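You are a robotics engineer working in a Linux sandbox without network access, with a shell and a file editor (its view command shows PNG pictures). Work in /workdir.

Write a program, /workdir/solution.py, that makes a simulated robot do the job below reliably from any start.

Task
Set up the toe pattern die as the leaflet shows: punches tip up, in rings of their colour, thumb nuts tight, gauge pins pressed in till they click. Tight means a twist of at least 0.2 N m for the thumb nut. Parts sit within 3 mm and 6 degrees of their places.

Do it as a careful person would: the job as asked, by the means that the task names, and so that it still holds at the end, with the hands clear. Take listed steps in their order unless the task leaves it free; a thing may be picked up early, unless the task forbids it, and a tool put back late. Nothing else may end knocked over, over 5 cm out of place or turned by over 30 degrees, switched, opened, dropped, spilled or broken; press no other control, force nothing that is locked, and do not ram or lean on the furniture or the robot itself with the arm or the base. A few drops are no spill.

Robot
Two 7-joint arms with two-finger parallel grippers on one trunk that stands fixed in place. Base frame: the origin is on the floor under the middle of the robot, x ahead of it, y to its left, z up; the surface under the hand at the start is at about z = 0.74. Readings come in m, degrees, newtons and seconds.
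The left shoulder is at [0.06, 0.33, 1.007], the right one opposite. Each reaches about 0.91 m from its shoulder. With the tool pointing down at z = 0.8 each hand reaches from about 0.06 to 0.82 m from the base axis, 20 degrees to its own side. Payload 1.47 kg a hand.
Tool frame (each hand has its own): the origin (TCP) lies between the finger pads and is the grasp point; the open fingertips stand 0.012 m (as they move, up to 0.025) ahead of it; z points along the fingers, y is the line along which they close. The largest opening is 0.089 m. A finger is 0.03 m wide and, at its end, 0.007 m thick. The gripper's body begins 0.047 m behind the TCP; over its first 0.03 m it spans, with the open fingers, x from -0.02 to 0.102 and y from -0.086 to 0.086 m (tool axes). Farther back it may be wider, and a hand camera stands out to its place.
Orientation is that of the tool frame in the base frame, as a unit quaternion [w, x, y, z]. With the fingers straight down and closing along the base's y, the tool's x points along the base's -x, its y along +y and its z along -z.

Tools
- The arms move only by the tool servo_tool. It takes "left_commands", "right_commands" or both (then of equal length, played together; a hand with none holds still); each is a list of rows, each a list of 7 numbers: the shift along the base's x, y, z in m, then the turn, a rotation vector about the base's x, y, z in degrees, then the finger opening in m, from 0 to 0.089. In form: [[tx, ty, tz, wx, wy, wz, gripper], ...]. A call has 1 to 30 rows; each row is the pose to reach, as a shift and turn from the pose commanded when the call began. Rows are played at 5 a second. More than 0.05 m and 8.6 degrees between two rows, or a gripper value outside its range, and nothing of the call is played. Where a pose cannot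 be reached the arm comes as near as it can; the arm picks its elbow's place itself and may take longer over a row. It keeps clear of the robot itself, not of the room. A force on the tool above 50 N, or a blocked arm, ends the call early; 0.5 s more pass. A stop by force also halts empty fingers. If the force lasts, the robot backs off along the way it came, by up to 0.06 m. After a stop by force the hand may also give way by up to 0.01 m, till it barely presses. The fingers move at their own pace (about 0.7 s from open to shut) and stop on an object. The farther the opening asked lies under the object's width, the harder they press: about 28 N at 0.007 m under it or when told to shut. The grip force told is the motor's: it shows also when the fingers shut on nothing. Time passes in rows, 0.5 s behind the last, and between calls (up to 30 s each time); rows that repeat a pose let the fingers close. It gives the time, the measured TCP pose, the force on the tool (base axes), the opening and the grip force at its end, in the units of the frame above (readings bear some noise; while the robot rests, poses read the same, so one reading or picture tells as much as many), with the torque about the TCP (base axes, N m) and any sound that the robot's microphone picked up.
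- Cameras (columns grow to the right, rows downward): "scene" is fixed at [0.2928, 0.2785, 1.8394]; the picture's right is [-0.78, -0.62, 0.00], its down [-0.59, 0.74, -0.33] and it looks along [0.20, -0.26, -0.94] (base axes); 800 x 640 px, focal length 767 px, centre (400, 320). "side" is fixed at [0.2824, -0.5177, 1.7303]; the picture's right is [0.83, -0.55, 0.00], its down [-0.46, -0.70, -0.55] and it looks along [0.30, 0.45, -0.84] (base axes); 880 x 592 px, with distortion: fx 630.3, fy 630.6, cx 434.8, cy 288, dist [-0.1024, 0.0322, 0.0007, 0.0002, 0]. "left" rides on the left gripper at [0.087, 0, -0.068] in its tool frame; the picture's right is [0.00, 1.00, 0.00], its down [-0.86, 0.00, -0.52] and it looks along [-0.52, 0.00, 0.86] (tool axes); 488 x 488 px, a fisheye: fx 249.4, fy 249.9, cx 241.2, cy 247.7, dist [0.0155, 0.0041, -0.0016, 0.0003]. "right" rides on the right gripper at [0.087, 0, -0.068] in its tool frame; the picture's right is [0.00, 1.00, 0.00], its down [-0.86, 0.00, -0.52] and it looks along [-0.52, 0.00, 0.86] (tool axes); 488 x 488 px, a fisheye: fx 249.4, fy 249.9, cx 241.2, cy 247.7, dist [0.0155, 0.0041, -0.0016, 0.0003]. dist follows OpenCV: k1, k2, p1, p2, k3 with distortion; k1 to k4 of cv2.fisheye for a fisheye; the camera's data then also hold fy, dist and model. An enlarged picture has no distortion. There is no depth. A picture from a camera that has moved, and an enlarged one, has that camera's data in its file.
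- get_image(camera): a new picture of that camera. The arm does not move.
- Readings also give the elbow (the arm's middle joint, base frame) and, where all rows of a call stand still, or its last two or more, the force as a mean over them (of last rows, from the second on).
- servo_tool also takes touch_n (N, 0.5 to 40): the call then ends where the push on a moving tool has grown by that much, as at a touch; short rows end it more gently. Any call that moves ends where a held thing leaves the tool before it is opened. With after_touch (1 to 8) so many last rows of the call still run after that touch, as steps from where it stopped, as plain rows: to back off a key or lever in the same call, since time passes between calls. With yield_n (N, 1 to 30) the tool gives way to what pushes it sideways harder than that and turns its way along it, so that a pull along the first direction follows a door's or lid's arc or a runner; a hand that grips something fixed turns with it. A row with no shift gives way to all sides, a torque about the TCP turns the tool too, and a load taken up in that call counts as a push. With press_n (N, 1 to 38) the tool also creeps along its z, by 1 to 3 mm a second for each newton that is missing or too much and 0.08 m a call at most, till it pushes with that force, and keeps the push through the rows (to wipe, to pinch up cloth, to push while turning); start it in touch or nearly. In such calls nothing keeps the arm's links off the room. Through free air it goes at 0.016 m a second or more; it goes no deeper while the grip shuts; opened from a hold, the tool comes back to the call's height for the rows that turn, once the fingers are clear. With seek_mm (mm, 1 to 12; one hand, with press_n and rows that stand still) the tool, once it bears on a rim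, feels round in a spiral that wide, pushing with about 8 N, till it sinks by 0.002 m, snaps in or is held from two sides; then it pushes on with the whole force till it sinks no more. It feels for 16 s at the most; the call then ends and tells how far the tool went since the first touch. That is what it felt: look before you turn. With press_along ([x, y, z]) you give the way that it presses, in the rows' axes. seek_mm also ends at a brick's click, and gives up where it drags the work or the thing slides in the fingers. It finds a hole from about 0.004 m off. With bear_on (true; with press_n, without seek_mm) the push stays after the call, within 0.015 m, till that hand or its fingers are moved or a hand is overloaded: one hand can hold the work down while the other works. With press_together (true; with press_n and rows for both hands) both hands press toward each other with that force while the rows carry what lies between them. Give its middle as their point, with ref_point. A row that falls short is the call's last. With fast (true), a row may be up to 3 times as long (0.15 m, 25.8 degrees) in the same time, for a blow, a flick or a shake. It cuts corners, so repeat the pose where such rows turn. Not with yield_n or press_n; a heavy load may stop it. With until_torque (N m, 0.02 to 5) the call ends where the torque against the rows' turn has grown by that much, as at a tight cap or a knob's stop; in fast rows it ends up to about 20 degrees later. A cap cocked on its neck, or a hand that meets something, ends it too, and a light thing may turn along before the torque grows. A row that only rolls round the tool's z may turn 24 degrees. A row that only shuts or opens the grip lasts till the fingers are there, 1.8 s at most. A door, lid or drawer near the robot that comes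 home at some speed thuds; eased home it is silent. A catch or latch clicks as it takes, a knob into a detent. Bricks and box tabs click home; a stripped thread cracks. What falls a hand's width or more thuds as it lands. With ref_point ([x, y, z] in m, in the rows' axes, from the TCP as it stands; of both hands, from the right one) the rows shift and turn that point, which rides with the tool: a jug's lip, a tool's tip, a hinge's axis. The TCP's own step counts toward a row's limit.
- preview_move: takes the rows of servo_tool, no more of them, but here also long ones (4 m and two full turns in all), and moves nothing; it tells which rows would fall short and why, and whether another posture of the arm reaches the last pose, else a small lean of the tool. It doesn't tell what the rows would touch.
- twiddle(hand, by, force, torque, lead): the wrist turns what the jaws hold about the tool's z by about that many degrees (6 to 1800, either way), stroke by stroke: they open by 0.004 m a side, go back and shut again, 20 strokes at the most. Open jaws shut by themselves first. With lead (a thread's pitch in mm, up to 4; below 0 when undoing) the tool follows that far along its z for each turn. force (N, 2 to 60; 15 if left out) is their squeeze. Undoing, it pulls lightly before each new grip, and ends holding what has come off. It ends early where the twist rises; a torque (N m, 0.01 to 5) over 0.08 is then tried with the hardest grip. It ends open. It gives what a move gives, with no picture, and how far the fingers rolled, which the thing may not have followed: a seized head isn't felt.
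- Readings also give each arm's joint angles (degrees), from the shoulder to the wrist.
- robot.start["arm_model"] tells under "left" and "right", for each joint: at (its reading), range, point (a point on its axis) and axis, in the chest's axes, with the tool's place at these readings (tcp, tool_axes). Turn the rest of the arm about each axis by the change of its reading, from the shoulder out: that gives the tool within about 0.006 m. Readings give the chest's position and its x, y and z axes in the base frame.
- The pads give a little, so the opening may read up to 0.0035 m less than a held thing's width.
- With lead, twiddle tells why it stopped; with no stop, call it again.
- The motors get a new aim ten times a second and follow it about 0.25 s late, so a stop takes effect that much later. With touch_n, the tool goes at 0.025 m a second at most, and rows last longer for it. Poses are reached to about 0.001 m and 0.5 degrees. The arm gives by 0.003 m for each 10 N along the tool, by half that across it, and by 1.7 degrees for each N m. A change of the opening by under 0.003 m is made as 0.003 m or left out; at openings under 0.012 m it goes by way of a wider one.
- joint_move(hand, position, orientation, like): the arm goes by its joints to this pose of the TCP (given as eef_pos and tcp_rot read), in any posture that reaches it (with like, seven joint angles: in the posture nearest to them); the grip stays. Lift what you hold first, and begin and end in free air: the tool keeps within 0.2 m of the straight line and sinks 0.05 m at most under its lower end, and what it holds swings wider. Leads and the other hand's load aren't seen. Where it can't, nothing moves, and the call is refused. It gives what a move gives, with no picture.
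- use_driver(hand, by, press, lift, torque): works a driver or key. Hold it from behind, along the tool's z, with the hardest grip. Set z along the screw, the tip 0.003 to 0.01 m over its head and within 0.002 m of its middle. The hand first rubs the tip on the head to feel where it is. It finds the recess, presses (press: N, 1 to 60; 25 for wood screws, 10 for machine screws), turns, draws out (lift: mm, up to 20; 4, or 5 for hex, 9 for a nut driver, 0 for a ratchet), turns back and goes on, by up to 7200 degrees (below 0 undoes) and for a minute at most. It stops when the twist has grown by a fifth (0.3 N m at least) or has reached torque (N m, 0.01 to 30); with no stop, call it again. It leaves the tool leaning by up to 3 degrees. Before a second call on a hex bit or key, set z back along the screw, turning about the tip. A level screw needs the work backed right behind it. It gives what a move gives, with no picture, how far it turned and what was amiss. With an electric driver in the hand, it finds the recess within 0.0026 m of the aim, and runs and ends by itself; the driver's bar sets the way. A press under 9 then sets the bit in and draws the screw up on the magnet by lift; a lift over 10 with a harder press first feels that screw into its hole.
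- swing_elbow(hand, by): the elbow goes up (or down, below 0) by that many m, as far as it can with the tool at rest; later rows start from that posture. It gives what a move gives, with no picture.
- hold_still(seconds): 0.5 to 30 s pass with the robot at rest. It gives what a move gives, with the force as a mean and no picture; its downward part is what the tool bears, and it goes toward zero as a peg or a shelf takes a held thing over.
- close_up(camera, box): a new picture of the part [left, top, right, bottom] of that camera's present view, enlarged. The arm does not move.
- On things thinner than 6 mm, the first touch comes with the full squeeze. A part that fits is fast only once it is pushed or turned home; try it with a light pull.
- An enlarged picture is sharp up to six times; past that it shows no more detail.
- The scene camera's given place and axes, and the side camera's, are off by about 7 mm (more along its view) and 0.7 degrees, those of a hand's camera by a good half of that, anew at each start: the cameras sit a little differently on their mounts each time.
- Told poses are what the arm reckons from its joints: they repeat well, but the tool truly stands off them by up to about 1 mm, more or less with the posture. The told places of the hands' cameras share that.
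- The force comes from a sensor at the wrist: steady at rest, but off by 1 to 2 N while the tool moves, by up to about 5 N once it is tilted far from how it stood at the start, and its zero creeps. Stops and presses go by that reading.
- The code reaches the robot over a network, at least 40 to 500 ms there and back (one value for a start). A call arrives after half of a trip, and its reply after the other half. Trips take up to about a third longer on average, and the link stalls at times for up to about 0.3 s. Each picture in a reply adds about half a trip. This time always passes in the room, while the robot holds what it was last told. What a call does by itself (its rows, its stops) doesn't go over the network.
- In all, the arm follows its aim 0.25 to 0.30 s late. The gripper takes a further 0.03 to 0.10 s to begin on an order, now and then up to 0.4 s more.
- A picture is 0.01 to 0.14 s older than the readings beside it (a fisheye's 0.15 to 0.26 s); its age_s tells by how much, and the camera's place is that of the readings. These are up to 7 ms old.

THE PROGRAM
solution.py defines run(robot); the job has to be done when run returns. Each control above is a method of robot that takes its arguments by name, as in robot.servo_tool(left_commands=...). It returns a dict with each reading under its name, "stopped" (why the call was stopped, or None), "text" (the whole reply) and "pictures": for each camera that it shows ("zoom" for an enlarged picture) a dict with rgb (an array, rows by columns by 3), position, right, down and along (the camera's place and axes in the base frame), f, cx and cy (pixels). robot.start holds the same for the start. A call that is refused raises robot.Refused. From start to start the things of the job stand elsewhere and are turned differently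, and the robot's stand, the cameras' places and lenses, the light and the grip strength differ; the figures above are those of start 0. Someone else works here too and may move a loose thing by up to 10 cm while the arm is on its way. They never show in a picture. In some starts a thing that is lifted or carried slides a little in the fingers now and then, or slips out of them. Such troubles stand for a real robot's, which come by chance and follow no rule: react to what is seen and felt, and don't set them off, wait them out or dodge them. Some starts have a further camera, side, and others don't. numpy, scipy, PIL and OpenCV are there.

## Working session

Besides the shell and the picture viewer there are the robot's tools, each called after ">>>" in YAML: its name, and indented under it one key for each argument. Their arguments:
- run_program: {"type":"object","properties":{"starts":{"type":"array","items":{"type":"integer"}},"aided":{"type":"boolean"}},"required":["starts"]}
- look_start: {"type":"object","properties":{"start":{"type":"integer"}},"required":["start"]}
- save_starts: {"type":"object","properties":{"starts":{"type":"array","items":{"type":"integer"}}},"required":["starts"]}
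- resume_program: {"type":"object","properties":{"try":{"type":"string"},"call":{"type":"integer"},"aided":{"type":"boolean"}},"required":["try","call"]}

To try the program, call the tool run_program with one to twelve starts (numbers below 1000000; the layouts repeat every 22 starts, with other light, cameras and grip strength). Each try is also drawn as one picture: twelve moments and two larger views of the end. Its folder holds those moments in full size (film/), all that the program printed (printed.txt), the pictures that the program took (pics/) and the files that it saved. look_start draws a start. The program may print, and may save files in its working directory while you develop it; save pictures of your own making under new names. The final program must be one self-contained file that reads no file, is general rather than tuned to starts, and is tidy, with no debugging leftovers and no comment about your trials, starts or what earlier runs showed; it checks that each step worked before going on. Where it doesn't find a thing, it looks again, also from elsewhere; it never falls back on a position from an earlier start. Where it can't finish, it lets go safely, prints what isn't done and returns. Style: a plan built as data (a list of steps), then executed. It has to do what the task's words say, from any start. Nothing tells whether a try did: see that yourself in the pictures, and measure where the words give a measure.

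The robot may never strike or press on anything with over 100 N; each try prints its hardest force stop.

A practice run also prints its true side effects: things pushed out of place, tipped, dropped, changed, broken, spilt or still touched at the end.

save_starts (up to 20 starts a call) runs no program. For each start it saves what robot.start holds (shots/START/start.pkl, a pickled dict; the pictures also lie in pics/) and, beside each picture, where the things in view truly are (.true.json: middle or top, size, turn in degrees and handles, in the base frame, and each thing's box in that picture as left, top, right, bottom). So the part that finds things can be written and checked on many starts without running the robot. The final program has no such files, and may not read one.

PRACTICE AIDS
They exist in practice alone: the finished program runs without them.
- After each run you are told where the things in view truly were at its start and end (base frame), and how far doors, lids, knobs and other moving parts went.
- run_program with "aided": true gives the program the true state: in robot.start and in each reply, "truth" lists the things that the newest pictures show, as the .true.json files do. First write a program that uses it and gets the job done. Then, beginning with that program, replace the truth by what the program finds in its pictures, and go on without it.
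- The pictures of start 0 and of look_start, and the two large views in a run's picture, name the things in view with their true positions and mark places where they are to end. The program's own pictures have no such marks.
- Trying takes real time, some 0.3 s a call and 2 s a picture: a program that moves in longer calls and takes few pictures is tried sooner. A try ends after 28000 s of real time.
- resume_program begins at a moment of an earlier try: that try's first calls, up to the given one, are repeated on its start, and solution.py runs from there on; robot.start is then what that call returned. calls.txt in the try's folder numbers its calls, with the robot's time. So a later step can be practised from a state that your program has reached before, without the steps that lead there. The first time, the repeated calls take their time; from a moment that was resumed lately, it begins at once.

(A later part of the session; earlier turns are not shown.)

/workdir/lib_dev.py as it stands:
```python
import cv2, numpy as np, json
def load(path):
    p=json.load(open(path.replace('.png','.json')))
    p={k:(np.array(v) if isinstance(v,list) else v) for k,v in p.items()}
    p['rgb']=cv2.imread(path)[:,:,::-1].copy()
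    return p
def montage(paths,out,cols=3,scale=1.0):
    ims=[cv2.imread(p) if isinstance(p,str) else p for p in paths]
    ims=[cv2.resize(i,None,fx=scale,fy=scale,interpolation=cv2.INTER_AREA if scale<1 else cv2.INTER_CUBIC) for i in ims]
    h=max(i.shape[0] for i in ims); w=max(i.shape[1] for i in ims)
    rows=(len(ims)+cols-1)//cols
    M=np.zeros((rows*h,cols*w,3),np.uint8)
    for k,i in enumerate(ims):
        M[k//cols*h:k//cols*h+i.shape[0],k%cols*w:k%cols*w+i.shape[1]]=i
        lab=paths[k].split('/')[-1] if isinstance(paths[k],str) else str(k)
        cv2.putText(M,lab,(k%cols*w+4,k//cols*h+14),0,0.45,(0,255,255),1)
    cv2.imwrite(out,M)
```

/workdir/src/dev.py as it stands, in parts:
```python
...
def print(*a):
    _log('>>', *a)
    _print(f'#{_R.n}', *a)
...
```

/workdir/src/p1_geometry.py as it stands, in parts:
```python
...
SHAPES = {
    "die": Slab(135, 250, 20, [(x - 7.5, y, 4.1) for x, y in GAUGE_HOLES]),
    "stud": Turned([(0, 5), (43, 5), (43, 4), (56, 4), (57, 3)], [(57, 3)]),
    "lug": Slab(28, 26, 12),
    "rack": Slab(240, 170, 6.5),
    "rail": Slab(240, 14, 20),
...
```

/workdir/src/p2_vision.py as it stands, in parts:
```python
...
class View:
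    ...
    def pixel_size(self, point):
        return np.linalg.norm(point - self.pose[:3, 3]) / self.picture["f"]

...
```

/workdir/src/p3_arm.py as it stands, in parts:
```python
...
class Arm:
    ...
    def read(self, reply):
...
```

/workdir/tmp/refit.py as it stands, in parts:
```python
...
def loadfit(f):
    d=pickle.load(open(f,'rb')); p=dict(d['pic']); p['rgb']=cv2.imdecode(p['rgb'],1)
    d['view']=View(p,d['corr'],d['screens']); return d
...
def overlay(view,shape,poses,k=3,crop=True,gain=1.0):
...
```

View /workdir/tmp/a.png

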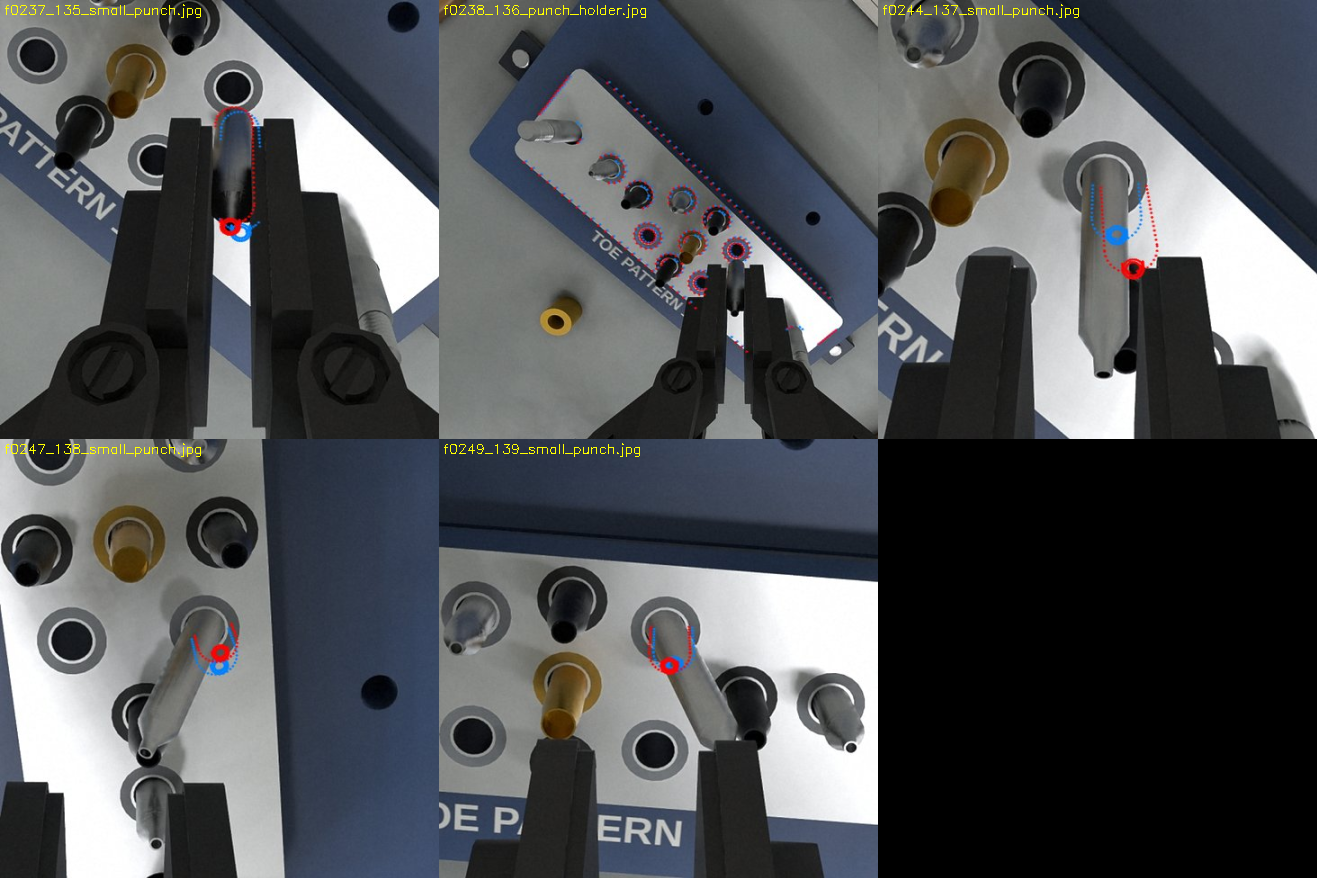

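```bash
cd /workdir; cat > tmp/ins.py <<'E'
import re,sys,glob,ast,numpy as np
rows=[]
for d in sys.argv[1:]:
    L=open(d+'/log.txt').read().split('\n')
    kind=None
    for i,l in enumerate(L):
        if '-- choose' in l: kind=' '.join(l.split()[2:4]); stop='STOPOVER' in l
        if '-- let_down' in l and 'punch' in kind and 'holder' not in kind:
            m=re.search(r'target (\[.*?\]) drop (\S+) att (\[.*?\]) hold (\[.*?\])',l)
            tgt,drop,att,hold=[ast.literal_eval(x) for x in m.groups()]
            fits=[x for x in L[i-6:i] if ' sup ' in x]
            calls=[]
            for x in L[i+1:i+14]:
                if 'close_up' in x: break
                mm=re.search(r'#(\d+) t\d+ servo (\w) \d+ (\{.*?\})? ?p(\[.*?\]) g(\S+) F(\[.*?\])',x)
                if mm: calls.append((int(mm[1]),mm[2],mm[3] or '',np.array(ast.literal_eval(mm[4])),float(mm[5]),np.array(ast.literal_eval(mm[6])),'stopped' in x))
            held=[c for c in calls if c[4]<10]
            if len(held)<2: continue
            conf=[x for x in L[i+1:i+24] if ' sup ' in x][:1]
            h=np.radians(att[0]); R=np.array([[np.cos(h),np.sin(h)],[-np.sin(h),np.cos(h)]])
            d0=R@(held[-1][3]-held[0][3])[:2]
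            seek=any('seek' in c[2] for c in held)
            s=[re.search(r'sup (\S+)/',f)[1] for f in fits]; dd=re.search(r' d (\[.*\])',fits[0])[1]
            print(d[-7:],held[0][0],held[0][1],kind[:5],'S' if stop else ' ',f'lean {att[1]:5.1f} drop {drop:4.1f}','touch' if held[1][6] else '     ','seek' if seek else '    ',f'dz1 {held[1][3][2]-held[0][3][2]:5.1f} dz {held[-1][3][2]-held[0][3][2]:5.1f} d {d0.round(1)}',s,dd,'conf',re.search(r'sup (\S+)/',conf[0])[1] if conf else '')
E
python3 tmp/ins.py runs/020_start33 runs/020_start39 runs/020_start30 runs/020_start32 runs/020_start27 runs/020_start43
```

```text
start33 98 r large   lean  15.0 drop  0.0            dz1 -22.2 dz -22.2 d [ 0.2 -0. ] ['0.77', '0.99'] [0.02, 1.17, -0.99, -0.36, 0.21, 0.0] conf 0.81
start33 115 r mediu   lean  18.9 drop  0.0 touch seek dz1  -6.9 dz -24.2 d [-2.4 -2. ] ['0.66', '0.95'] [-0.15, 1.57, -1.14, -0.58, 0.17, 0.0] conf 0.73
start33 133 r mediu   lean   5.4 drop  0.0            dz1 -21.9 dz -21.9 d [-0.7  0.7] ['0.59', '0.99'] [1.23, 2.47, 0.54, 1.05, -1.55, 0.0] conf 0.69
start33 150 r mediu   lean  19.0 drop  0.0 touch seek dz1  -3.5 dz -22.7 d [-0.3 -1.6] ['0.47', '0.99'] [0.8, 1.68, -0.9, -0.16, -0.75, -0.0] conf 0.65
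start33 168 r mediu   lean   7.1 drop  0.0 touch seek dz1  -5.5 dz -25.0 d [1.4 1.1] ['0.70', '0.98'] [-0.22, 1.11, -0.77, -1.06, -0.13, -0.0] conf 0.65
start33 186 r small   lean  22.6 drop  0.0            dz1 -21.2 dz -21.2 d [ 0.  -0.2] ['0.75', '0.98'] [-0.34, 1.52, -0.88, -0.35, -0.41, -0.0] conf 0.77
start33 203 r small   lean  11.6 drop  0.0 touch seek dz1  -6.2 dz -23.7 d [-2.  -1.4] ['0.74', '0.96'] [-1.07, 1.36, -0.45, -0.38, 0.51, 0.0] conf 0.64
start33 221 r small   lean  19.0 drop  0.0 touch seek dz1  -6.1 dz -25.0 d [-3.4 -0.4] ['0.73', '0.93'] [-0.38, 1.23, -1.09, -0.51, -0.16, -0.0] conf 0.80
start33 239 r small   lean  14.3 drop 11.0       seek dz1  -6.6 dz -10.4 d [ 0.4 -0.2] ['0.66', '0.89'] [-0.03, 1.26, -2.52, -0.65, -0.72, -0.0] conf 0.42
start33 282 r small   lean  15.1 drop 11.0 touch seek dz1  -1.6 dz -16.1 d [ 1.1 -0.1] ['0.63', '0.86'] [-0.68, 0.97, -0.88, -0.7, 0.07, 0.0] conf 0.47
start33 370 r small   lean  15.5 drop 11.0 touch seek dz1  -1.1 dz -12.0 d [-0.8 -1.9] ['0.65', '0.90'] [-0.72, 0.55, -1.86, -0.9, 0.36, 0.0] conf 0.73
start39 81 r large   lean   6.8 drop  0.0            dz1 -22.4 dz -22.4 d [ 0.3 -0.4] ['0.57', '0.90'] [-0.49, -2.03, 0.18, 0.03, -0.26, 0.0] conf 0.78
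start39 98 r mediu   lean  13.2 drop  0.0            dz1 -22.0 dz -22.0 d [ 0.2 -0.1] ['0.58', '0.86'] [0.88, -2.1, -0.45, -0.66, -1.96, -0.0] conf 0.71
start39 115 r mediu   lean   2.2 drop  0.0 touch seek dz1  -5.9 dz -24.7 d [-2.3  0.4] ['0.67', '0.89'] [-1.22, -0.81, -0.83, 1.14, 0.17, -0.0] conf 0.41
start39 136 r mediu   lean  11.0 drop  0.0            dz1 -22.2 dz -22.2 d [-0.4  1.4] ['0.48', '0.91'] [0.96, -2.3, 0.97, -0.67, -1.96, -0.0] conf 0.63
start39 153 r mediu   lean   4.2 drop  0.0            dz1 -21.6 dz -21.6 d [0.4 0.1] ['0.67', '0.84'] [-1.0, -0.82, 0.03, 1.67, 0.12, -0.0] conf 0.71
start39 170 r small   lean  10.3 drop  0.0 touch seek dz1  -4.7 dz -10.4 d [3.1 1.8] ['0.56', '0.84'] [3.14, -1.82, 0.1, -0.24, -4.8, -0.0] conf 0.45
start39 215 r small   lean  14.6 drop  0.0 touch seek dz1   0.0 dz -11.7 d [-8.8 -4.2] ['0.62', '0.80'] [0.17, -1.76, -1.08, 0.11, -0.33, 0.0] conf 0.44
start39 263 r small   lean  15.2 drop  0.0 touch seek dz1   0.0 dz -15.8 d [-0.5  1.8] ['0.61', '0.86'] [-0.72, -1.91, 0.07, -1.26, 0.15, 0.0] conf 0.39
start39 313 r small   lean   8.7 drop  2.8 touch seek dz1  -6.2 dz  60.9 d [-13.2  -6.4] ['0.71', '0.84'] [4.48, -1.82, 0.53, -0.28, -6.28, -0.0] conf 0.68
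start39 328 r small   lean  18.6 drop  0.0            dz1  -0.1 dz   0.3 d [ 0.1 -1.1] ['0.68', '1.00'] [-7.87, 0.27, 2.84, 0.14, 10.06, -0.0] conf 0.65
start39 334 r small   lean  18.3 drop  0.0            dz1   0.0 dz  -0.1 d [-0.4 -2.3] ['0.65', '1.00'] [-0.43, -0.21, -1.09, -0.05, -0.26, 0.0] conf 0.67
start39 340 r small   lean  18.2 drop  0.0            dz1   0.2 dz   0.2 d [ 0.4 -1.5] ['0.67', '1.00'] [-0.36, -0.18, -0.67, 0.01, -0.18, 0.0] conf 0.64
start39 345 r small   lean  17.9 drop  0.0            dz1   0.0 dz   0.0 d [-0.4 -3.1] ['0.64', '1.00'] [-0.04, 0.0, -0.42, -0.09, -0.25, -0.0] conf 0.66
start39 350 r small   lean  17.9 drop  0.0            dz1   0.2 dz   0.2 d [ 0.2 -1.7] ['0.66', '1.00'] [-0.22, 0.25, -0.34, -0.0, 0.01, 0.0] conf 0.63
start39 355 r small   lean  17.8 drop  0.0            dz1   0.8 dz   0.8 d [ 0.7 -1.7] ['0.63', '1.00'] [-0.0, -0.12, 0.0, 0.03, -0.07, 0.0] conf 0.64
start39 360 r small   lean  17.9 drop  0.0            dz1   0.7 dz   0.7 d [-0.4 -1.6] ['0.64', '1.00'] [-0.1, -0.22, -0.16, -0.08, -0.01, -0.0] conf 
start30 84 r large   lean   0.5 drop  0.0            dz1 -21.5 dz -21.5 d [0.4 0.1] ['0.66', '0.72'] [-0.67, -1.04, 0.48, -0.69, 0.33, 0.0] conf 0.72
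start30 101 r mediu   lean   0.4 drop  0.0 touch seek dz1  -6.2 dz -25.6 d [0.3 0.2] ['0.72', '0.74'] [-1.17, -0.45, -0.59, -0.14, 0.38, 0.0] conf 0.73
start30 119 r mediu   lean  -0.4 drop  0.0 touch seek dz1  -6.7 dz -24.5 d [-3.2 -2.2] ['0.77', '0.80'] [-1.11, -0.58, -1.6, -0.68, -0.06, -0.0] conf 0.66
start30 137 r mediu   lean   0.5 drop  0.0 touch seek dz1  -6.4 dz -23.4 d [0.7 0. ] ['0.73', '0.74'] [-1.13, -0.75, -0.71, -0.54, 0.34, 0.0] conf 0.75
start30 155 r mediu   lean   0.5 drop  0.0 touch seek dz1  -6.3 dz -25.5 d [ 1.1 -0.4] ['0.74', '0.77'] [-1.3, -0.75, -0.27, -0.69, 0.51, 0.0] conf 0.70
start30 173 r small   lean  -0.8 drop  0.0 touch seek dz1  -5.8 dz -23.3 d [1.1 2.4] ['0.62', '0.81'] [0.2, -0.76, 0.5, 0.32, -0.89, 0.0] conf 0.80
start30 191 r small   lean   1.5 drop  0.0            dz1 -21.5 dz -21.5 d [-0.1 -0.6] ['0.72', '0.90'] [-1.44, -0.89, -0.12, -0.51, 1.58, 0.0] conf 0.55
start30 208 r small   lean   1.5 drop  5.5            dz1 -17.0 dz -17.0 d [-0.5 -1.1] ['0.56', '0.76'] [-1.07, -0.65, -0.31, -0.63, 1.25, 0.0] conf 0.64
start30 225 r small   lean   0.7 drop  0.0            dz1 -21.9 dz -21.9 d [ 0.  -0.1] ['0.85', '0.73'] [-1.2, -0.68, 0.04, -0.24, 0.69, 0.0] conf 0.57
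start30 242 r small   lean   0.2 drop  0.0 touch seek dz1  -6.5 dz -26.5 d [ 1.3 -1.2] ['0.89', '0.93'] [-0.34, -0.96, -0.09, -0.62, 0.14, 0.0] conf 0.77
start30 260 r small   lean   0.2 drop  5.5            dz1 -17.1 dz -17.1 d [-0.2  0.4] ['0.65', '0.91'] [-0.67, -0.64, -0.17, 0.17, 0.16, -0.0] conf 0.56
start32 90 r large   lean   3.7 drop  0.0 touch seek dz1  -5.6 dz -22.8 d [-3.7 -0.8] ['0.57', '0.66'] [0.16, 1.46, 0.3, -0.28, -0.23, -0.0] conf 0.72
start32 108 r mediu   lean   6.6 drop  0.0 touch seek dz1  -5.4 dz -24.6 d [-1.9  1.8] ['0.65', '0.62'] [-0.33, 1.59, -0.48, -0.43, -0.49, -0.0] conf 0.67
start32 126 r mediu   lean  -0.2 drop  0.0 touch seek dz1  -6.9 dz -24.4 d [-0.1  0.2] ['0.68', '0.66'] [-0.8, 0.67, -1.42, -1.08, -0.17, -0.0] conf 0.62
start32 144 r mediu   lean   6.4 drop  0.0 touch seek dz1  -7.0 dz -24.3 d [-0.9 -0.1] ['0.63', '0.69'] [-0.43, 0.64, -1.27, -1.01, -0.41, -0.0] conf 0.64
start32 162 r mediu   lean   0.2 drop  0.0 touch seek dz1  -7.3 dz -24.5 d [-2.3 -0.7] ['0.71', '0.70'] [-1.01, 0.9, -0.58, -1.1, 0.03, 0.0] conf 0.71
start32 180 r small   lean  19.1 drop  0.0            dz1 -21.5 dz -21.5 d [0.5 0.4] ['0.54', '0.69'] [0.05, -0.48, -1.21, -0.81, -0.23, -0.0] conf 0.56
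start32 197 r small   lean   0.3 drop  0.0 touch seek dz1  -6.0 dz -24.6 d [-1.2  1.4] ['0.70', '0.83'] [-0.02, -0.6, -1.39, -1.02, 0.29, 0.0] conf 0.48
start32 270 r small   lean   0.5 drop  0.0            dz1  29.6 dz -19.7 d [-264.7   66. ] ['0.70', '0.82'] [-0.3, -0.63, -1.11, -1.07, 0.53, 0.0] conf 0.58
start32 277 r small   lean   2.7 drop  0.0 touch seek dz1  -6.6 dz -23.4 d [-3.5 -0.4] ['0.58', '0.96'] [-1.61, 2.47, 0.81, 1.33, 2.24, -0.0] conf 0.50
start32 344 r small   lean   0.4 drop  0.0            dz1  29.8 dz -19.7 d [-301.6   51.9] ['0.71', '0.83'] [-0.28, -0.51, -0.68, -0.82, 0.52, 0.0] conf 0.55
start32 351 r small   lean   0.4 drop  0.0 touch seek dz1  -7.2 dz -19.3 d [ 0.5 -0.3] ['0.55', '0.98'] [-0.81, 1.84, 1.31, 1.16, 0.33, -0.0] conf 0.56
start32 414 r small   lean   0.3 drop  0.0            dz1  31.1 dz -17.1 d [-186.3   80.3] ['0.71', '0.82'] [-0.11, -0.25, -1.71, -0.85, 0.38, 0.0] conf 0.65
start32 421 r small   lean   8.3 drop  0.0 touch seek dz1  -9.2 dz -30.8 d [1.1 2.1] ['0.65', '0.99'] [-5.89, 2.02, -0.11, 1.29, 7.92, -0.0] conf 
start27 81 r large   lean   0.3 drop  0.0            dz1 -21.7 dz -21.7 d [ 0.1 -0.2] ['0.59', '0.68'] [-0.29, -1.13, 0.05, 0.57, 0.27, -0.0] conf 0.71
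start27 112 r mediu   lean  -0.1 drop  0.0 touch seek dz1  -6.5 dz -26.2 d [2.7 2.3] ['0.74', '0.71'] [-1.28, -0.59, 0.1, 0.89, 0.03, -0.0] conf 0.66
start27 130 r mediu   lean   2.7 drop  0.0            dz1 -22.7 dz -22.7 d [-0.3 -0.1] ['0.61', '0.79'] [-1.02, -0.82, 0.23, 0.73, 0.64, -0.0] conf 0.73
start27 147 r mediu   lean   0.1 drop  0.0            dz1 -22.2 dz -22.2 d [-0.1 -0.2] ['0.71', '0.77'] [-0.88, -0.58, -0.08, 0.92, 0.05, 0.0] conf 0.68
start27 164 r small   lean   4.7 drop  0.0 touch seek dz1  -3.8 dz -24.8 d [0.9 2.1] ['0.75', '0.81'] [1.2, 0.26, 0.99, 0.59, -2.42, 0.0] conf 0.89
start27 182 r small   lean  -1.5 drop  0.0 touch seek dz1  -7.4 dz -25.0 d [ 0.4 -2.7] ['0.75', '0.92'] [0.93, -0.56, -0.72, 0.24, -1.32, 0.0] conf 0.84
start27 200 r small   lean   4.1 drop  0.0 touch seek dz1  -6.3 dz -23.0 d [0.5 0.7] ['0.58', '0.72'] [-0.7, -0.85, 0.3, 0.79, 0.11, -0.0] conf 0.56
start27 218 r small   lean   1.0 drop  0.0 touch seek dz1  -6.1 dz -23.5 d [-1.7  1.9] ['0.69', '0.80'] [-0.61, -0.5, 0.5, 0.53, 1.04, -0.0] conf 0.54
start27 291 r small   lean   0.3 drop  0.0            dz1  31.0 dz -19.0 d [-225.6 -188.7] ['0.66', '0.73'] [-0.23, -0.86, -0.2, 0.92, 0.36, -0.0] conf 0.66
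start27 298 r small   lean   9.4 drop  0.0 touch seek dz1  -8.3 dz -29.4 d [-2.7 -1.4] ['0.66', '1.00'] [-6.84, -0.32, -1.11, -0.66, 9.29, 0.0] conf 0.54
start27 345 r small   lean   0.3 drop  0.0            dz1  30.1 dz -18.9 d [-263.7 -130.3] ['0.59', '0.75'] [-0.41, -1.25, 0.57, 0.67, 0.31, -0.0] conf 0.60
start27 352 r small   lean   6.1 drop  0.0 touch seek dz1  -6.9 dz -15.1 d [-1.4 -2.3] ['0.60', '0.97'] [-4.69, -0.24, 0.05, -0.63, 5.98, 0.0] conf 0.46
start27 447 r small   lean   1.4 drop  0.0            dz1  30.4 dz -18.6 d [-263.9 -129.4] ['0.68', '0.75'] [-0.78, -0.54, 0.66, 0.41, 1.39, -0.0] conf 0.62
start27 454 r small   lean   5.6 drop  0.0 touch seek dz1  -7.7 dz -19.1 d [0.4 1.9] ['0.62', '0.98'] [-3.7, -0.74, 0.71, -0.21, 4.33, 0.0] conf 0.49
start43 100 r large   lean  -0.0 drop  0.0 touch seek dz1  -6.1 dz -23.5 d [-3.1 -0.3] ['0.56', '0.96'] [0.13, 1.44, -0.95, -0.49, 0.17, -0.0] conf 0.70
start43 118 r mediu   lean  -0.1 drop  0.0 touch seek dz1  -6.6 dz -25.2 d [-1.2  0.3] ['0.75', '0.90'] [-0.34, 0.79, -0.68, -0.83, -0.11, -0.0] conf 0.68
start43 136 r mediu   lean   0.2 drop  0.0            dz1 -21.5 dz -21.5 d [0.2 0.4] ['0.69', '0.98'] [-1.11, 0.69, -0.42, -0.83, 0.25, 0.0] conf 0.67
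start43 153 r mediu   lean  -0.1 drop  0.0 touch seek dz1  -6.3 dz -23.2 d [ 0.  -0.4] ['0.71', '0.96'] [-0.48, 0.76, -0.48, -1.27, -0.04, 0.0] conf 0.73
start43 171 r mediu   lean  -0.0 drop  0.0 touch seek dz1  -6.6 dz -23.6 d [0.3 0.2] ['0.75', '0.96'] [-0.66, 0.39, -0.45, -0.98, 0.15, 0.0] conf 0.70
start43 189 r small   lean  -0.6 drop  0.0 touch seek dz1  -6.8 dz -24.6 d [-2.4  2.5] ['0.77', '0.93'] [-0.04, -0.03, -1.62, -0.31, -0.33, -0.0] conf 0.88
start43 207 r small   lean   0.2 drop  0.0            dz1 -22.7 dz -22.7 d [-0.1  0.1] ['0.69', '0.98'] [-0.71, -0.22, -0.37, -0.91, 0.29, 0.0] conf 0.67
start43 224 r small   lean   0.4 drop  5.5 touch seek dz1  -6.4 dz -23.7 d [-0.5 -0.7] ['0.56', '0.91'] [-0.35, 1.15, -0.75, -0.42, 0.39, 0.0] conf 0.64
start43 242 r small   lean  -0.0 drop  0.0 touch seek dz1  -6.4 dz -23.7 d [-1.9  2.2] ['0.74', '0.83'] [-0.27, 0.12, -0.06, -0.94, 0.0, -0.0] conf 0.66
start43 260 r small   lean   0.2 drop  0.0 touch seek dz1  -5.7 dz -24.9 d [-2.5  1.4] ['0.64', '0.97'] [-0.03, 0.07, -2.35, -0.28, 0.38, 0.0] conf 0.88
start43 278 r small   lean   0.2 drop  5.5 touch seek dz1  -6.2 dz -23.1 d [-1.1 -0.4] ['0.64', '0.93'] [-0.69, 0.38, 0.0, -0.77, 0.3, 0.0] conf 0.76
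```

```bash
cd /workdir; python3 - <<'E'
import json,glob
f=sorted(glob.glob('shots/0/pics/*right.true.json')+glob.glob('shots/0/**/*scene.true.json',recursive=True))
print(f)
d=json.load(open(f[0]))
print(type(d))
for t in (d if isinstance(d,list) else d.get('things',d))[:30]: print(t)
E
ls runs/020_start25; cat runs/020_start25/printed.txt | head -20
```

```text
['shots/0/pics/000_right.true.json', 'shots/0/pics/000_scene.true.json']
<class 'dict'>
{'name': 'backing plate', 'centre': [0.619, 0.324, 0.762], 'size': [0.196, 0.056, 0.004], 'yaw': -63.0, 'tilt': 0, 'foot_top_z': [0.76, 0.764], 'box': [452, 253, 503, 298]}
{'name': 'punch holder', 'centre': [0.699, 0.365, 0.769], 'size': [0.196, 0.056, 0.018], 'yaw': -63.0, 'tilt': 0, 'foot_top_z': [0.76, 0.778], 'box': [448, 275, 501, 321]}
{'name': 'stripper plate', 'centre': [0.539, 0.283, 0.763], 'size': [0.196, 0.056, 0.006], 'yaw': -63.0, 'tilt': 0, 'foot_top_z': [0.76, 0.766], 'box': [455, 222, 508, 275]}
{'name': 'large punch', 'centre': [0.57, -0.307, 0.765], 'size': [0.008, 0.008, 0.04], 'yaw': -90.0, 'tilt': 0, 'foot_top_z': [0.745, 0.785], 'box': [244, 266, 248, 278]}
{'name': 'medium punch', 'centre': [0.53, -0.227, 0.765], 'size': [0.008, 0.008, 0.04], 'yaw': -90.0, 'tilt': 0, 'foot_top_z': [0.745, 0.785], 'box': [290, 245, 296, 258]}
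{'name': 'medium punch', 'centre': [0.57, -0.347, 0.765], 'size': [0.008, 0.008, 0.04], 'yaw': -90.0, 'tilt': 0, 'foot_top_z': [0.745, 0.785], 'box': [220, 265, 225, 278]}
{'name': 'medium punch', 'centre': [0.61, -0.267, 0.765], 'size': [0.008, 0.008, 0.04], 'yaw': -90.0, 'tilt': 0, 'foot_top_z': [0.745, 0.785], 'box': [265, 283, 270, 295]}
{'name': 'medium punch', 'centre': [0.53, -0.387, 0.765], 'size': [0.008, 0.008, 0.04], 'yaw': -90.0, 'tilt': 0, 'foot_top_z': [0.745, 0.785], 'box': [195, 246, 201, 259]}
{'name': 'small punch', 'centre': [0.53, -0.267, 0.765], 'size': [0.008, 0.008, 0.04], 'yaw': -90.0, 'tilt': 0, 'foot_top_z': [0.745, 0.785], 'box': [267, 245, 273, 257]}
{'name': 'small punch', 'centre': [0.53, -0.307, 0.765], 'size': [0.008, 0.008, 0.04], 'yaw': -90.0, 'tilt': 0, 'foot_top_z': [0.745, 0.785]}
{'name': 'small punch', 'centre': [0.53, -0.347, 0.765], 'size': [0.008, 0.008, 0.04], 'yaw': -90.0, 'tilt': 0, 'foot_top_z': [0.745, 0.785], 'box': [218, 246, 225, 258]}
{'name': 'small punch', 'centre': [0.57, -0.227, 0.765], 'size': [0.008, 0.008, 0.04], 'yaw': -90.0, 'tilt': 0, 'foot_top_z': [0.745, 0.785], 'box': [288, 264, 294, 277]}
{'name': 'small punch', 'centre': [0.57, -0.267, 0.765], 'size': [0.008, 0.008, 0.04], 'yaw': -90.0, 'tilt': 0, 'foot_top_z': [0.745, 0.785], 'box': [265, 265, 272, 277]}
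{'name': 'small punch', 'centre': [0.57, -0.387, 0.765], 'size': [0.008, 0.008, 0.04], 'yaw': -90.0, 'tilt': 0, 'foot_top_z': [0.745, 0.785], 'box': [197, 265, 203, 278]}
{'name': 'urethane spring', 'centre': [0.72, 0.017, 0.748], 'size': [0.021, 0.021, 0.016], 'yaw': 61.0, 'tilt': 0, 'foot_top_z': [0.74, 0.756], 'box': [374, 307, 385, 319]}
{'name': 'urethane spring', 'centre': [0.685, -0.157, 0.748], 'size': [0.021, 0.021, 0.016], 'yaw': 120.0, 'tilt': 0, 'foot_top_z': [0.74, 0.756], 'box': [309, 301, 321, 313]}
calls.txt
f0014_001_die.jpg
f0014_001_die.pkl
f0014_002_die.jpg
f0014_002_die.pkl
f0014_003_die.jpg
f0014_003_die.pkl
f0023_004_die.jpg
f0023_004_die.pkl
f0023_005_die.jpg
f0023_005_die.pkl
f0023_006_die.jpg
f0023_006_die.pkl
f0023_007_die.jpg
f0023_007_die.pkl
f0023_008_die.jpg
f0023_008_die.pkl
f0023_009_die.jpg
f0023_009_die.pkl
f0023_010_die.jpg
f0023_010_die.pkl
f0023_011_die.jpg
f0023_011_die.pkl
f0032_012_die.jpg
f0032_012_die.pkl
f0032_013_die.jpg
f0032_013_die.pkl
f0032_014_die.jpg
f0032_014_die.pkl
f0032_015_die.jpg
f0032_015_die.pkl
f0032_016_die.jpg
f0032_016_die.pkl
f0032_017_die.jpg
f0032_017_die.pkl
f0032_018_die.jpg
f0032_018_die.pkl
f0032_019_die.jpg
f0032_019_die.pkl
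f0038_020_leaflet.jpg
f0038_020_leaflet.pkl
f0038_021_leaflet.jpg
f0038_021_leaflet.pkl
f0038_022_block.jpg
f0038_022_block.pkl
f0038_023_block.jpg
f0038_023_block.pkl
f0038_024_block.jpg
f0038_024_block.pkl
f0038_025_stripper_plate.jpg
f0038_025_stripper_plate.pkl
f0038_026_stripper_plate.jpg
f0038_026_stripper_plate.pkl
f0038_027_stripper_plate.jpg
f0038_027_stripper_plate.pkl
f0038_028_stripper_plate.jpg
f0038_028_stripper_plate.pkl
f0038_029_stripper_plate.jpg
f0038_029_stripper_plate.pkl
f0038_030_stripper_plate.jpg
f0038_030_stripper_plate.pkl
f0038_031_backing_plate.jpg
f0038_031_backing_plate.pkl
f0038_032_backing_plate.jpg
f0038_032_backing_plate.pkl
f0038_033_backing_plate.jpg
f0038_033_backing_plate.pkl
f0038_034_backing_plate.jpg
f0038_034_backing_plate.pkl
f0038_035_backing_plate.jpg
f0038_035_backing_plate.pkl
f0038_036_backing_plate.jpg
f0038_036_backing_plate.pkl
f0038_037_punch_holder.jpg
f0038_037_punch_holder.pkl
f0038_038_punch_holder.jpg
f0038_038_punch_holder.pkl
f0038_039_punch_holder.jpg
f0038_039_punch_holder.pkl
f0038_040_punch_holder.jpg
f0038_040_punch_holder.pkl
f0038_041_punch_holder.jpg
f0038_041_punch_holder.pkl
f0038_042_punch_holder.jpg
f0038_042_punch_holder.pkl
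f0039_043_spring.jpg
f0039_043_spring.pkl
f0039_044_thumb_nut.jpg
f0039_044_thumb_nut.pkl
f0040_045_spring.jpg
f0040_045_spring.pkl
f0040_046_thumb_nut.jpg
f0040_046_thumb_nut.pkl
f0041_047_spring.jpg
f0041_047_spring.pkl
f0041_048_thumb_nut.jpg
f0041_048_thumb_nut.pkl
f0042_049_spring.jpg
f0042_049_spring.pkl
f0042_050_thumb_nut.jpg
f0042_050_thumb_nut.pkl
f0044_051_block.jpg
f0044_051_block.pkl
f0044_052_medium_punch.jpg
f0044_052_medium_punch.pkl
f0044_053_small_punch.jpg
f0044_053_small_punch.pkl
f0044_054_small_punch.jpg
f0044_054_small_punch.pkl
f0044_055_small_punch.jpg
f0044_055_small_punch.pkl
f0044_056_medium_punch.jpg
f0044_056_medium_punch.pkl
f0044_057_small_punch.jpg
f0044_057_small_punch.pkl
f0044_058_medium_punch.jpg
f0044_058_medium_punch.pkl
f0044_059_large_punch.jpg
f0044_059_large_punch.pkl
f0044_060_small_punch.jpg
f0044_060_small_punch.pkl
f0044_061_small_punch.jpg
f0044_061_small_punch.pkl
f0044_062_gauge_pin.jpg
f0044_062_gauge_pin.pkl
f0044_063_small_punch.jpg
f0044_063_small_punch.pkl
f0044_064_small_punch.jpg
f0044_064_small_punch.pkl
f0044_065_medium_punch.jpg
f0044_065_medium_punch.pkl
f0044_066_gauge_pin.jpg
f0044_066_gauge_pin.pkl
f0047_067_backing_plate.jpg
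f0047_067_backing_plate.pkl
f0054_068_backing_plate.jpg
f0054_068_backing_plate.pkl
f0055_069_die.jpg
f0055_069_die.pkl
f0060_070_backing_plate.jpg
f0060_070_backing_plate.pkl
f0063_071_punch_holder.jpg
f0063_071_punch_holder.pkl
f0070_072_punch_holder.jpg
f0070_072_punch_holder.pkl
f0075_073_punch_holder.jpg
f0075_073_punch_holder.pkl
f0078_074_punch_holder.jpg
f0078_074_punch_holder.pkl
f0085_075_punch_holder.jpg
f0085_075_punch_holder.pkl
f0086_076_die.jpg
f0086_076_die.pkl
f0091_077_punch_holder.jpg
f0091_077_punch_holder.pkl
f0095_078_block.jpg
f0095_078_block.pkl
f0096_079_large_punch.jpg
f0096_079_large_punch.pkl
f0096_080_medium_punch.jpg
f0096_080_medium_punch.pkl
f0096_081_small_punch.jpg
f0096_081_small_punch.pkl
f0103_082_large_punch.jpg
f0103_082_large_punch.pkl
f0104_083_punch_holder.jpg
f0104_083_punch_holder.pkl
f0109_084_large_punch.jpg
f0109_084_large_punch.pkl
f0113_085_block.jpg
f0113_085_block.pkl
f0114_086_large_punch.jpg
f0114_086_large_punch.pkl
f0114_087_medium_punch.jpg
f0114_087_medium_punch.pkl
f0114_088_small_punch.jpg
f0114_088_small_punch.pkl
f0121_089_medium_punch.jpg
f0121_089_medium_punch.pkl
f0122_090_punch_holder.jpg
f0122_090_punch_holder.pkl
f0128_091_medium_punch.jpg
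f0128_091_medium_punch.pkl
f0132_092_block.jpg
f0132_092_block.pkl
f0133_093_large_punch.jpg
f0133_093_large_punch.pkl
f0133_094_medium_punch.jpg
f0133_094_medium_punch.pkl
f0133_095_small_punch.jpg
f0133_095_small_punch.pkl
f0146_096_block.jpg
f0146_096_block.pkl
f0147_097_large_punch.jpg
f0147_097_large_punch.pkl
f0147_098_medium_punch.jpg
f0147_098_medium_punch.pkl
f0147_099_small_punch.jpg
f0147_099_small_punch.pkl
f0154_100_medium_punch.jpg
f0154_100_medium_punch.pkl
f0155_101_punch_holder.jpg
f0155_101_punch_holder.pkl
f0161_102_medium_punch.jpg
f0161_102_medium_punch.pkl
f0164_103_block.jpg
f0164_103_block.pkl
f0165_104_large_punch.jpg
f0165_104_large_punch.pkl
f0165_105_medium_punch.jpg
f0165_105_medium_punch.pkl
f0165_106_small_punch.jpg
f0165_106_small_punch.pkl
f0172_107_medium_punch.jpg
f0172_107_medium_punch.pkl
f0173_108_punch_holder.jpg
f0173_108_punch_holder.pkl
f0179_109_medium_punch.jpg
f0179_109_medium_punch.pkl
f0183_110_block.jpg
f0183_110_block.pkl
f0184_111_large_punch.jpg
f0184_111_large_punch.pkl
f0184_112_medium_punch.jpg
f0184_112_medium_punch.pkl
f0184_113_small_punch.jpg
f0184_113_small_punch.pkl
f0197_114_block.jpg
f0197_114_block.pkl
f0198_115_large_punch.jpg
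f0198_115_large_punch.pkl
f0198_116_medium_punch.jpg
f0198_116_medium_punch.pkl
f0198_117_small_punch.jpg
f0198_117_small_punch.pkl
f0205_118_small_punch.jpg
f0205_118_small_punch.pkl
f0206_119_punch_holder.jpg
f0206_119_punch_holder.pkl
f0212_120_small_punch.jpg
f0212_120_small_punch.pkl
f0215_121_block.jpg
f0215_121_block.pkl
f0216_122_large_punch.jpg
f0216_122_large_punch.pkl
f0216_123_medium_punch.jpg
f0216_123_medium_punch.pkl
f0216_124_small_punch.jpg
f0216_124_small_punch.pkl
f0223_125_small_punch.jpg
f0223_125_small_punch.pkl
f0224_126_punch_holder.jpg
f0224_126_punch_holder.pkl
f0229_127_small_punch.jpg
f0229_127_small_punch.pkl
f0232_128_block.jpg
f0232_128_block.pkl
f0233_129_large_punch.jpg
f0233_129_large_punch.pkl
f0233_130_medium_punch.jpg
f0233_130_medium_punch.pkl
f0233_131_small_punch.jpg
f0233_131_small_punch.pkl
f0240_132_small_punch.jpg
f0240_132_small_punch.pkl
f0241_133_punch_holder.jpg
f0241_133_punch_holder.pkl
f0247_134_small_punch.jpg
f0247_134_small_punch.pkl
f0250_135_block.jpg
f0250_135_block.pkl
f0251_136_large_punch.jpg
f0251_136_large_punch.pkl
f0251_137_medium_punch.jpg
f0251_137_medium_punch.pkl
f0251_138_small_punch.jpg
f0251_138_small_punch.pkl
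f0258_139_small_punch.jpg
f0258_139_small_punch.pkl
f0259_140_punch_holder.jpg
f0259_140_punch_holder.pkl
f0265_141_small_punch.jpg
f0265_141_small_punch.pkl
f0268_142_block.jpg
f0268_142_block.pkl
f0269_143_large_punch.jpg
f0269_143_large_punch.pkl
f0269_144_medium_punch.jpg
f0269_144_medium_punch.pkl
f0269_145_small_punch.jpg
f0269_145_small_punch.pkl
f0276_146_small_punch.jpg
f0276_146_small_punch.pkl
f0277_147_punch_holder.jpg
f0277_147_punch_holder.pkl
f0282_148_small_punch.jpg
f0282_148_small_punch.pkl
f0285_149_spring.jpg
f0285_149_spring.pkl
f0292_150_spring.jpg
f0292_150_spring.pkl
f0293_151_die.jpg
f0293_151_die.pkl
f0298_152_spring.jpg
f0298_152_spring.pkl
f0301_153_spring.jpg
f0301_153_spring.pkl
f0308_154_spring.jpg
f0308_154_spring.pkl
f0309_155_die.jpg
f0309_155_die.pkl
f0314_156_spring.jpg
f0314_156_spring.pkl
f0318_157_stripper_plate.jpg
f0318_157_stripper_plate.pkl
f0325_158_stripper_plate.jpg
f0325_158_stripper_plate.pkl
f0326_159_die.jpg
f0326_159_die.pkl
f0331_160_stripper_plate.jpg
f0331_160_stripper_plate.pkl
f0335_161_thumb_nut.jpg
f0335_161_thumb_nut.pkl
f0347_162_thumb_nut.jpg
f0347_162_thumb_nut.pkl
f0354_163_thumb_nut.jpg
f0354_163_thumb_nut.pkl
f0355_164_die.jpg
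f0355_164_die.pkl
f0360_165_thumb_nut.jpg
f0360_165_thumb_nut.pkl
f0362_166_thumb_nut.jpg
f0362_166_thumb_nut.pkl
f0369_167_thumb_nut.jpg
f0369_167_thumb_nut.pkl
f0372_168_block.jpg
f0372_168_block.pkl
f0373_169_gauge_pin.jpg
f0373_169_gauge_pin.pkl
f0380_170_gauge_pin.jpg
f0380_170_gauge_pin.pkl
f0381_171_die.jpg
f0381_171_die.pkl
f0396_172_gauge_pin.jpg
f0396_172_gauge_pin.pkl
f0400_173_block.jpg
f0400_173_block.pkl
f0401_174_gauge_pin.jpg
f0401_174_gauge_pin.pkl
f0408_175_gauge_pin.jpg
f0408_175_gauge_pin.pkl
f0409_176_die.jpg
f0409_176_die.pkl
f0424_177_gauge_pin.jpg
f0424_177_gauge_pin.pkl
film
film.png
log.txt
pics
printed.txt
solution.py
state00.pkl
state01.pkl
state02.pkl
state03.pkl
state04.pkl
state05.pkl
state06.pkl
state07.pkl
state08.pkl
state09.pkl
state10.pkl
state11.pkl
state12.pkl
state13.pkl
state14.pkl
state15.pkl
state16.pkl
state17.pkl
state18.pkl
state19.pkl
state20.pkl
state54.pkl
state57.pkl
state66.pkl
#139 the medium punch slipped out of the fingers [557.0, -202.0, 895.0]
#144 skipped 4
#188 the small punch slipped out of the fingers [558.0, -123.0, 816.0]
#195 skipped 7
#340 the thumb nut slipped out of the fingers [672.0, -192.0, 881.0]
#345 skipped 16
#426 DONE t=956
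```

```bash
cd /workdir; cat tmp/refit.py; ls runs/020_start30/f*punch.jpg | sed -n 1,60p | xargs -n1 basename | tr '\n' ' '
```

```text
import sys,pickle,glob; sys.path.insert(0,'.')
from lib_dev import *
exec(open('src/p1_geometry.py').read()+open('src/p2_vision.py').read())
def loadfit(f):
    d=pickle.load(open(f,'rb')); p=dict(d['pic']); p['rgb']=cv2.imdecode(p['rgb'],1)
    d['view']=View(p,d['corr'],d['screens']); return d
def p6(M): return np.round(np.r_[M[:3, 3], Rotation.from_matrix(M[:3, :3]).as_rotvec(degrees=True)], 2)
def overlay(view,shape,poses,k=3,crop=True,gain=1.0):
    im=np.clip(cv2.resize(view.picture['rgb'][...,::-1],None,fx=k,fy=k,interpolation=cv2.INTER_CUBIC)*gain,0,255).astype(np.uint8)
    for P,c in zip(poses,((0,0,255),(255,128,0),(0,255,0))):
        pts,_=shown_outline(view,shape,P)
        for u in (view.project(apply(P,pts))+0.5)*k-0.5: cv2.circle(im,(int(u[0]*16),int(u[1]*16)),14,c,-1,cv2.LINE_AA,4)
    if crop:
        u=view.project(apply(poses[0],box_points(shape.low,shape.high,50)))*k
        lo=np.maximum(u.min(0)-15,0).astype(int); hi=(u.max(0)+15).astype(int); im=im[lo[1]:hi[1],lo[0]:hi[0]].copy()
    return im
f0038_052_medium_punch.jpg f0038_053_small_punch.jpg f0038_054_small_punch.jpg f0038_055_small_punch.jpg f0038_056_medium_punch.jpg f0038_057_small_punch.jpg f0038_058_medium_punch.jpg f0038_059_large_punch.jpg f0038_060_small_punch.jpg f0038_061_small_punch.jpg f0038_063_small_punch.jpg f0038_064_small_punch.jpg f0038_065_medium_punch.jpg f0075_076_large_punch.jpg f0075_077_medium_punch.jpg f0075_078_small_punch.jpg f0082_079_large_punch.jpg f0088_081_large_punch.jpg f0092_083_large_punch.jpg f0092_084_medium_punch.jpg f0092_085_small_punch.jpg f0099_086_medium_punch.jpg f0106_088_medium_punch.jpg f0110_090_large_punch.jpg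 f0110_091_medium_punch.jpg f0110_092_small_punch.jpg f0117_093_medium_punch.jpg f0124_095_medium_punch.jpg f0128_097_large_punch.jpg f0128_098_medium_punch.jpg f0128_099_small_punch.jpg f0135_100_medium_punch.jpg f0142_102_medium_punch.jpg f0146_104_large_punch.jpg f0146_105_medium_punch.jpg f0146_106_small_punch.jpg f0153_107_medium_punch.jpg f0160_109_medium_punch.jpg f0164_111_large_punch.jpg f0164_112_medium_punch.jpg f0164_113_small_punch.jpg f0171_114_small_punch.jpg f0178_116_small_punch.jpg f0182_118_large_punch.jpg f0182_119_medium_punch.jpg f0182_120_small_punch.jpg f0189_121_small_punch.jpg f0195_123_small_punch.jpg f0199_125_large_punch.jpg f0199_126_medium_punch.jpg f0199_127_small_punch.jpg f0206_128_small_punch.jpg f0212_130_small_punch.jpg f0216_132_large_punch.jpg f0216_133_medium_punch.jpg f0216_134_small_punch.jpg f0223_135_small_punch.jpg f0229_137_small_punch.jpg f0233_139_large_punch.jpg f0233_140_medium_punch.jpg 
```

```bash
cd /workdir; cat > tmp/v3.py <<'E'
exec(open('tmp/refit.py').read())
ims=[]
for f in sys.argv[1:]:
    d=loadfit(glob.glob('runs/'+f+'*.pkl')[0]); v=d['view']; S=SHAPES[d['kind']]
    a=overlay(v,S,[d['out'][0]],3,True,1.3); print(f,a.shape,v.pixel_size(d['out'][0][:3,3]))
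    ims.append(a)
montage(ims,'tmp/a.png',len(ims),1.0)
E
python3 tmp/v3.py 020_start30/f0082_079 020_start30/f0117_093 020_start30/f0171_114 020_start33/f0219 020_start33/f0113 020_start33/f0237 020_start43/f0187
```

```text
020_start30/f0082_079 (577, 185, 3) 0.20558463830554727
020_start30/f0117_093 (565, 184, 3) 0.2061886252511433
020_start30/f0171_114 (586, 185, 3) 0.20501394319748478
020_start33/f0219 (497, 193, 3) 0.20097698095622393
020_start33/f0113 (499, 195, 3) 0.1995661662349413
020_start33/f0237 (503, 194, 3) 0.1984984822985528
020_start43/f0187 (577, 180, 3) 0.2101643516889484
```

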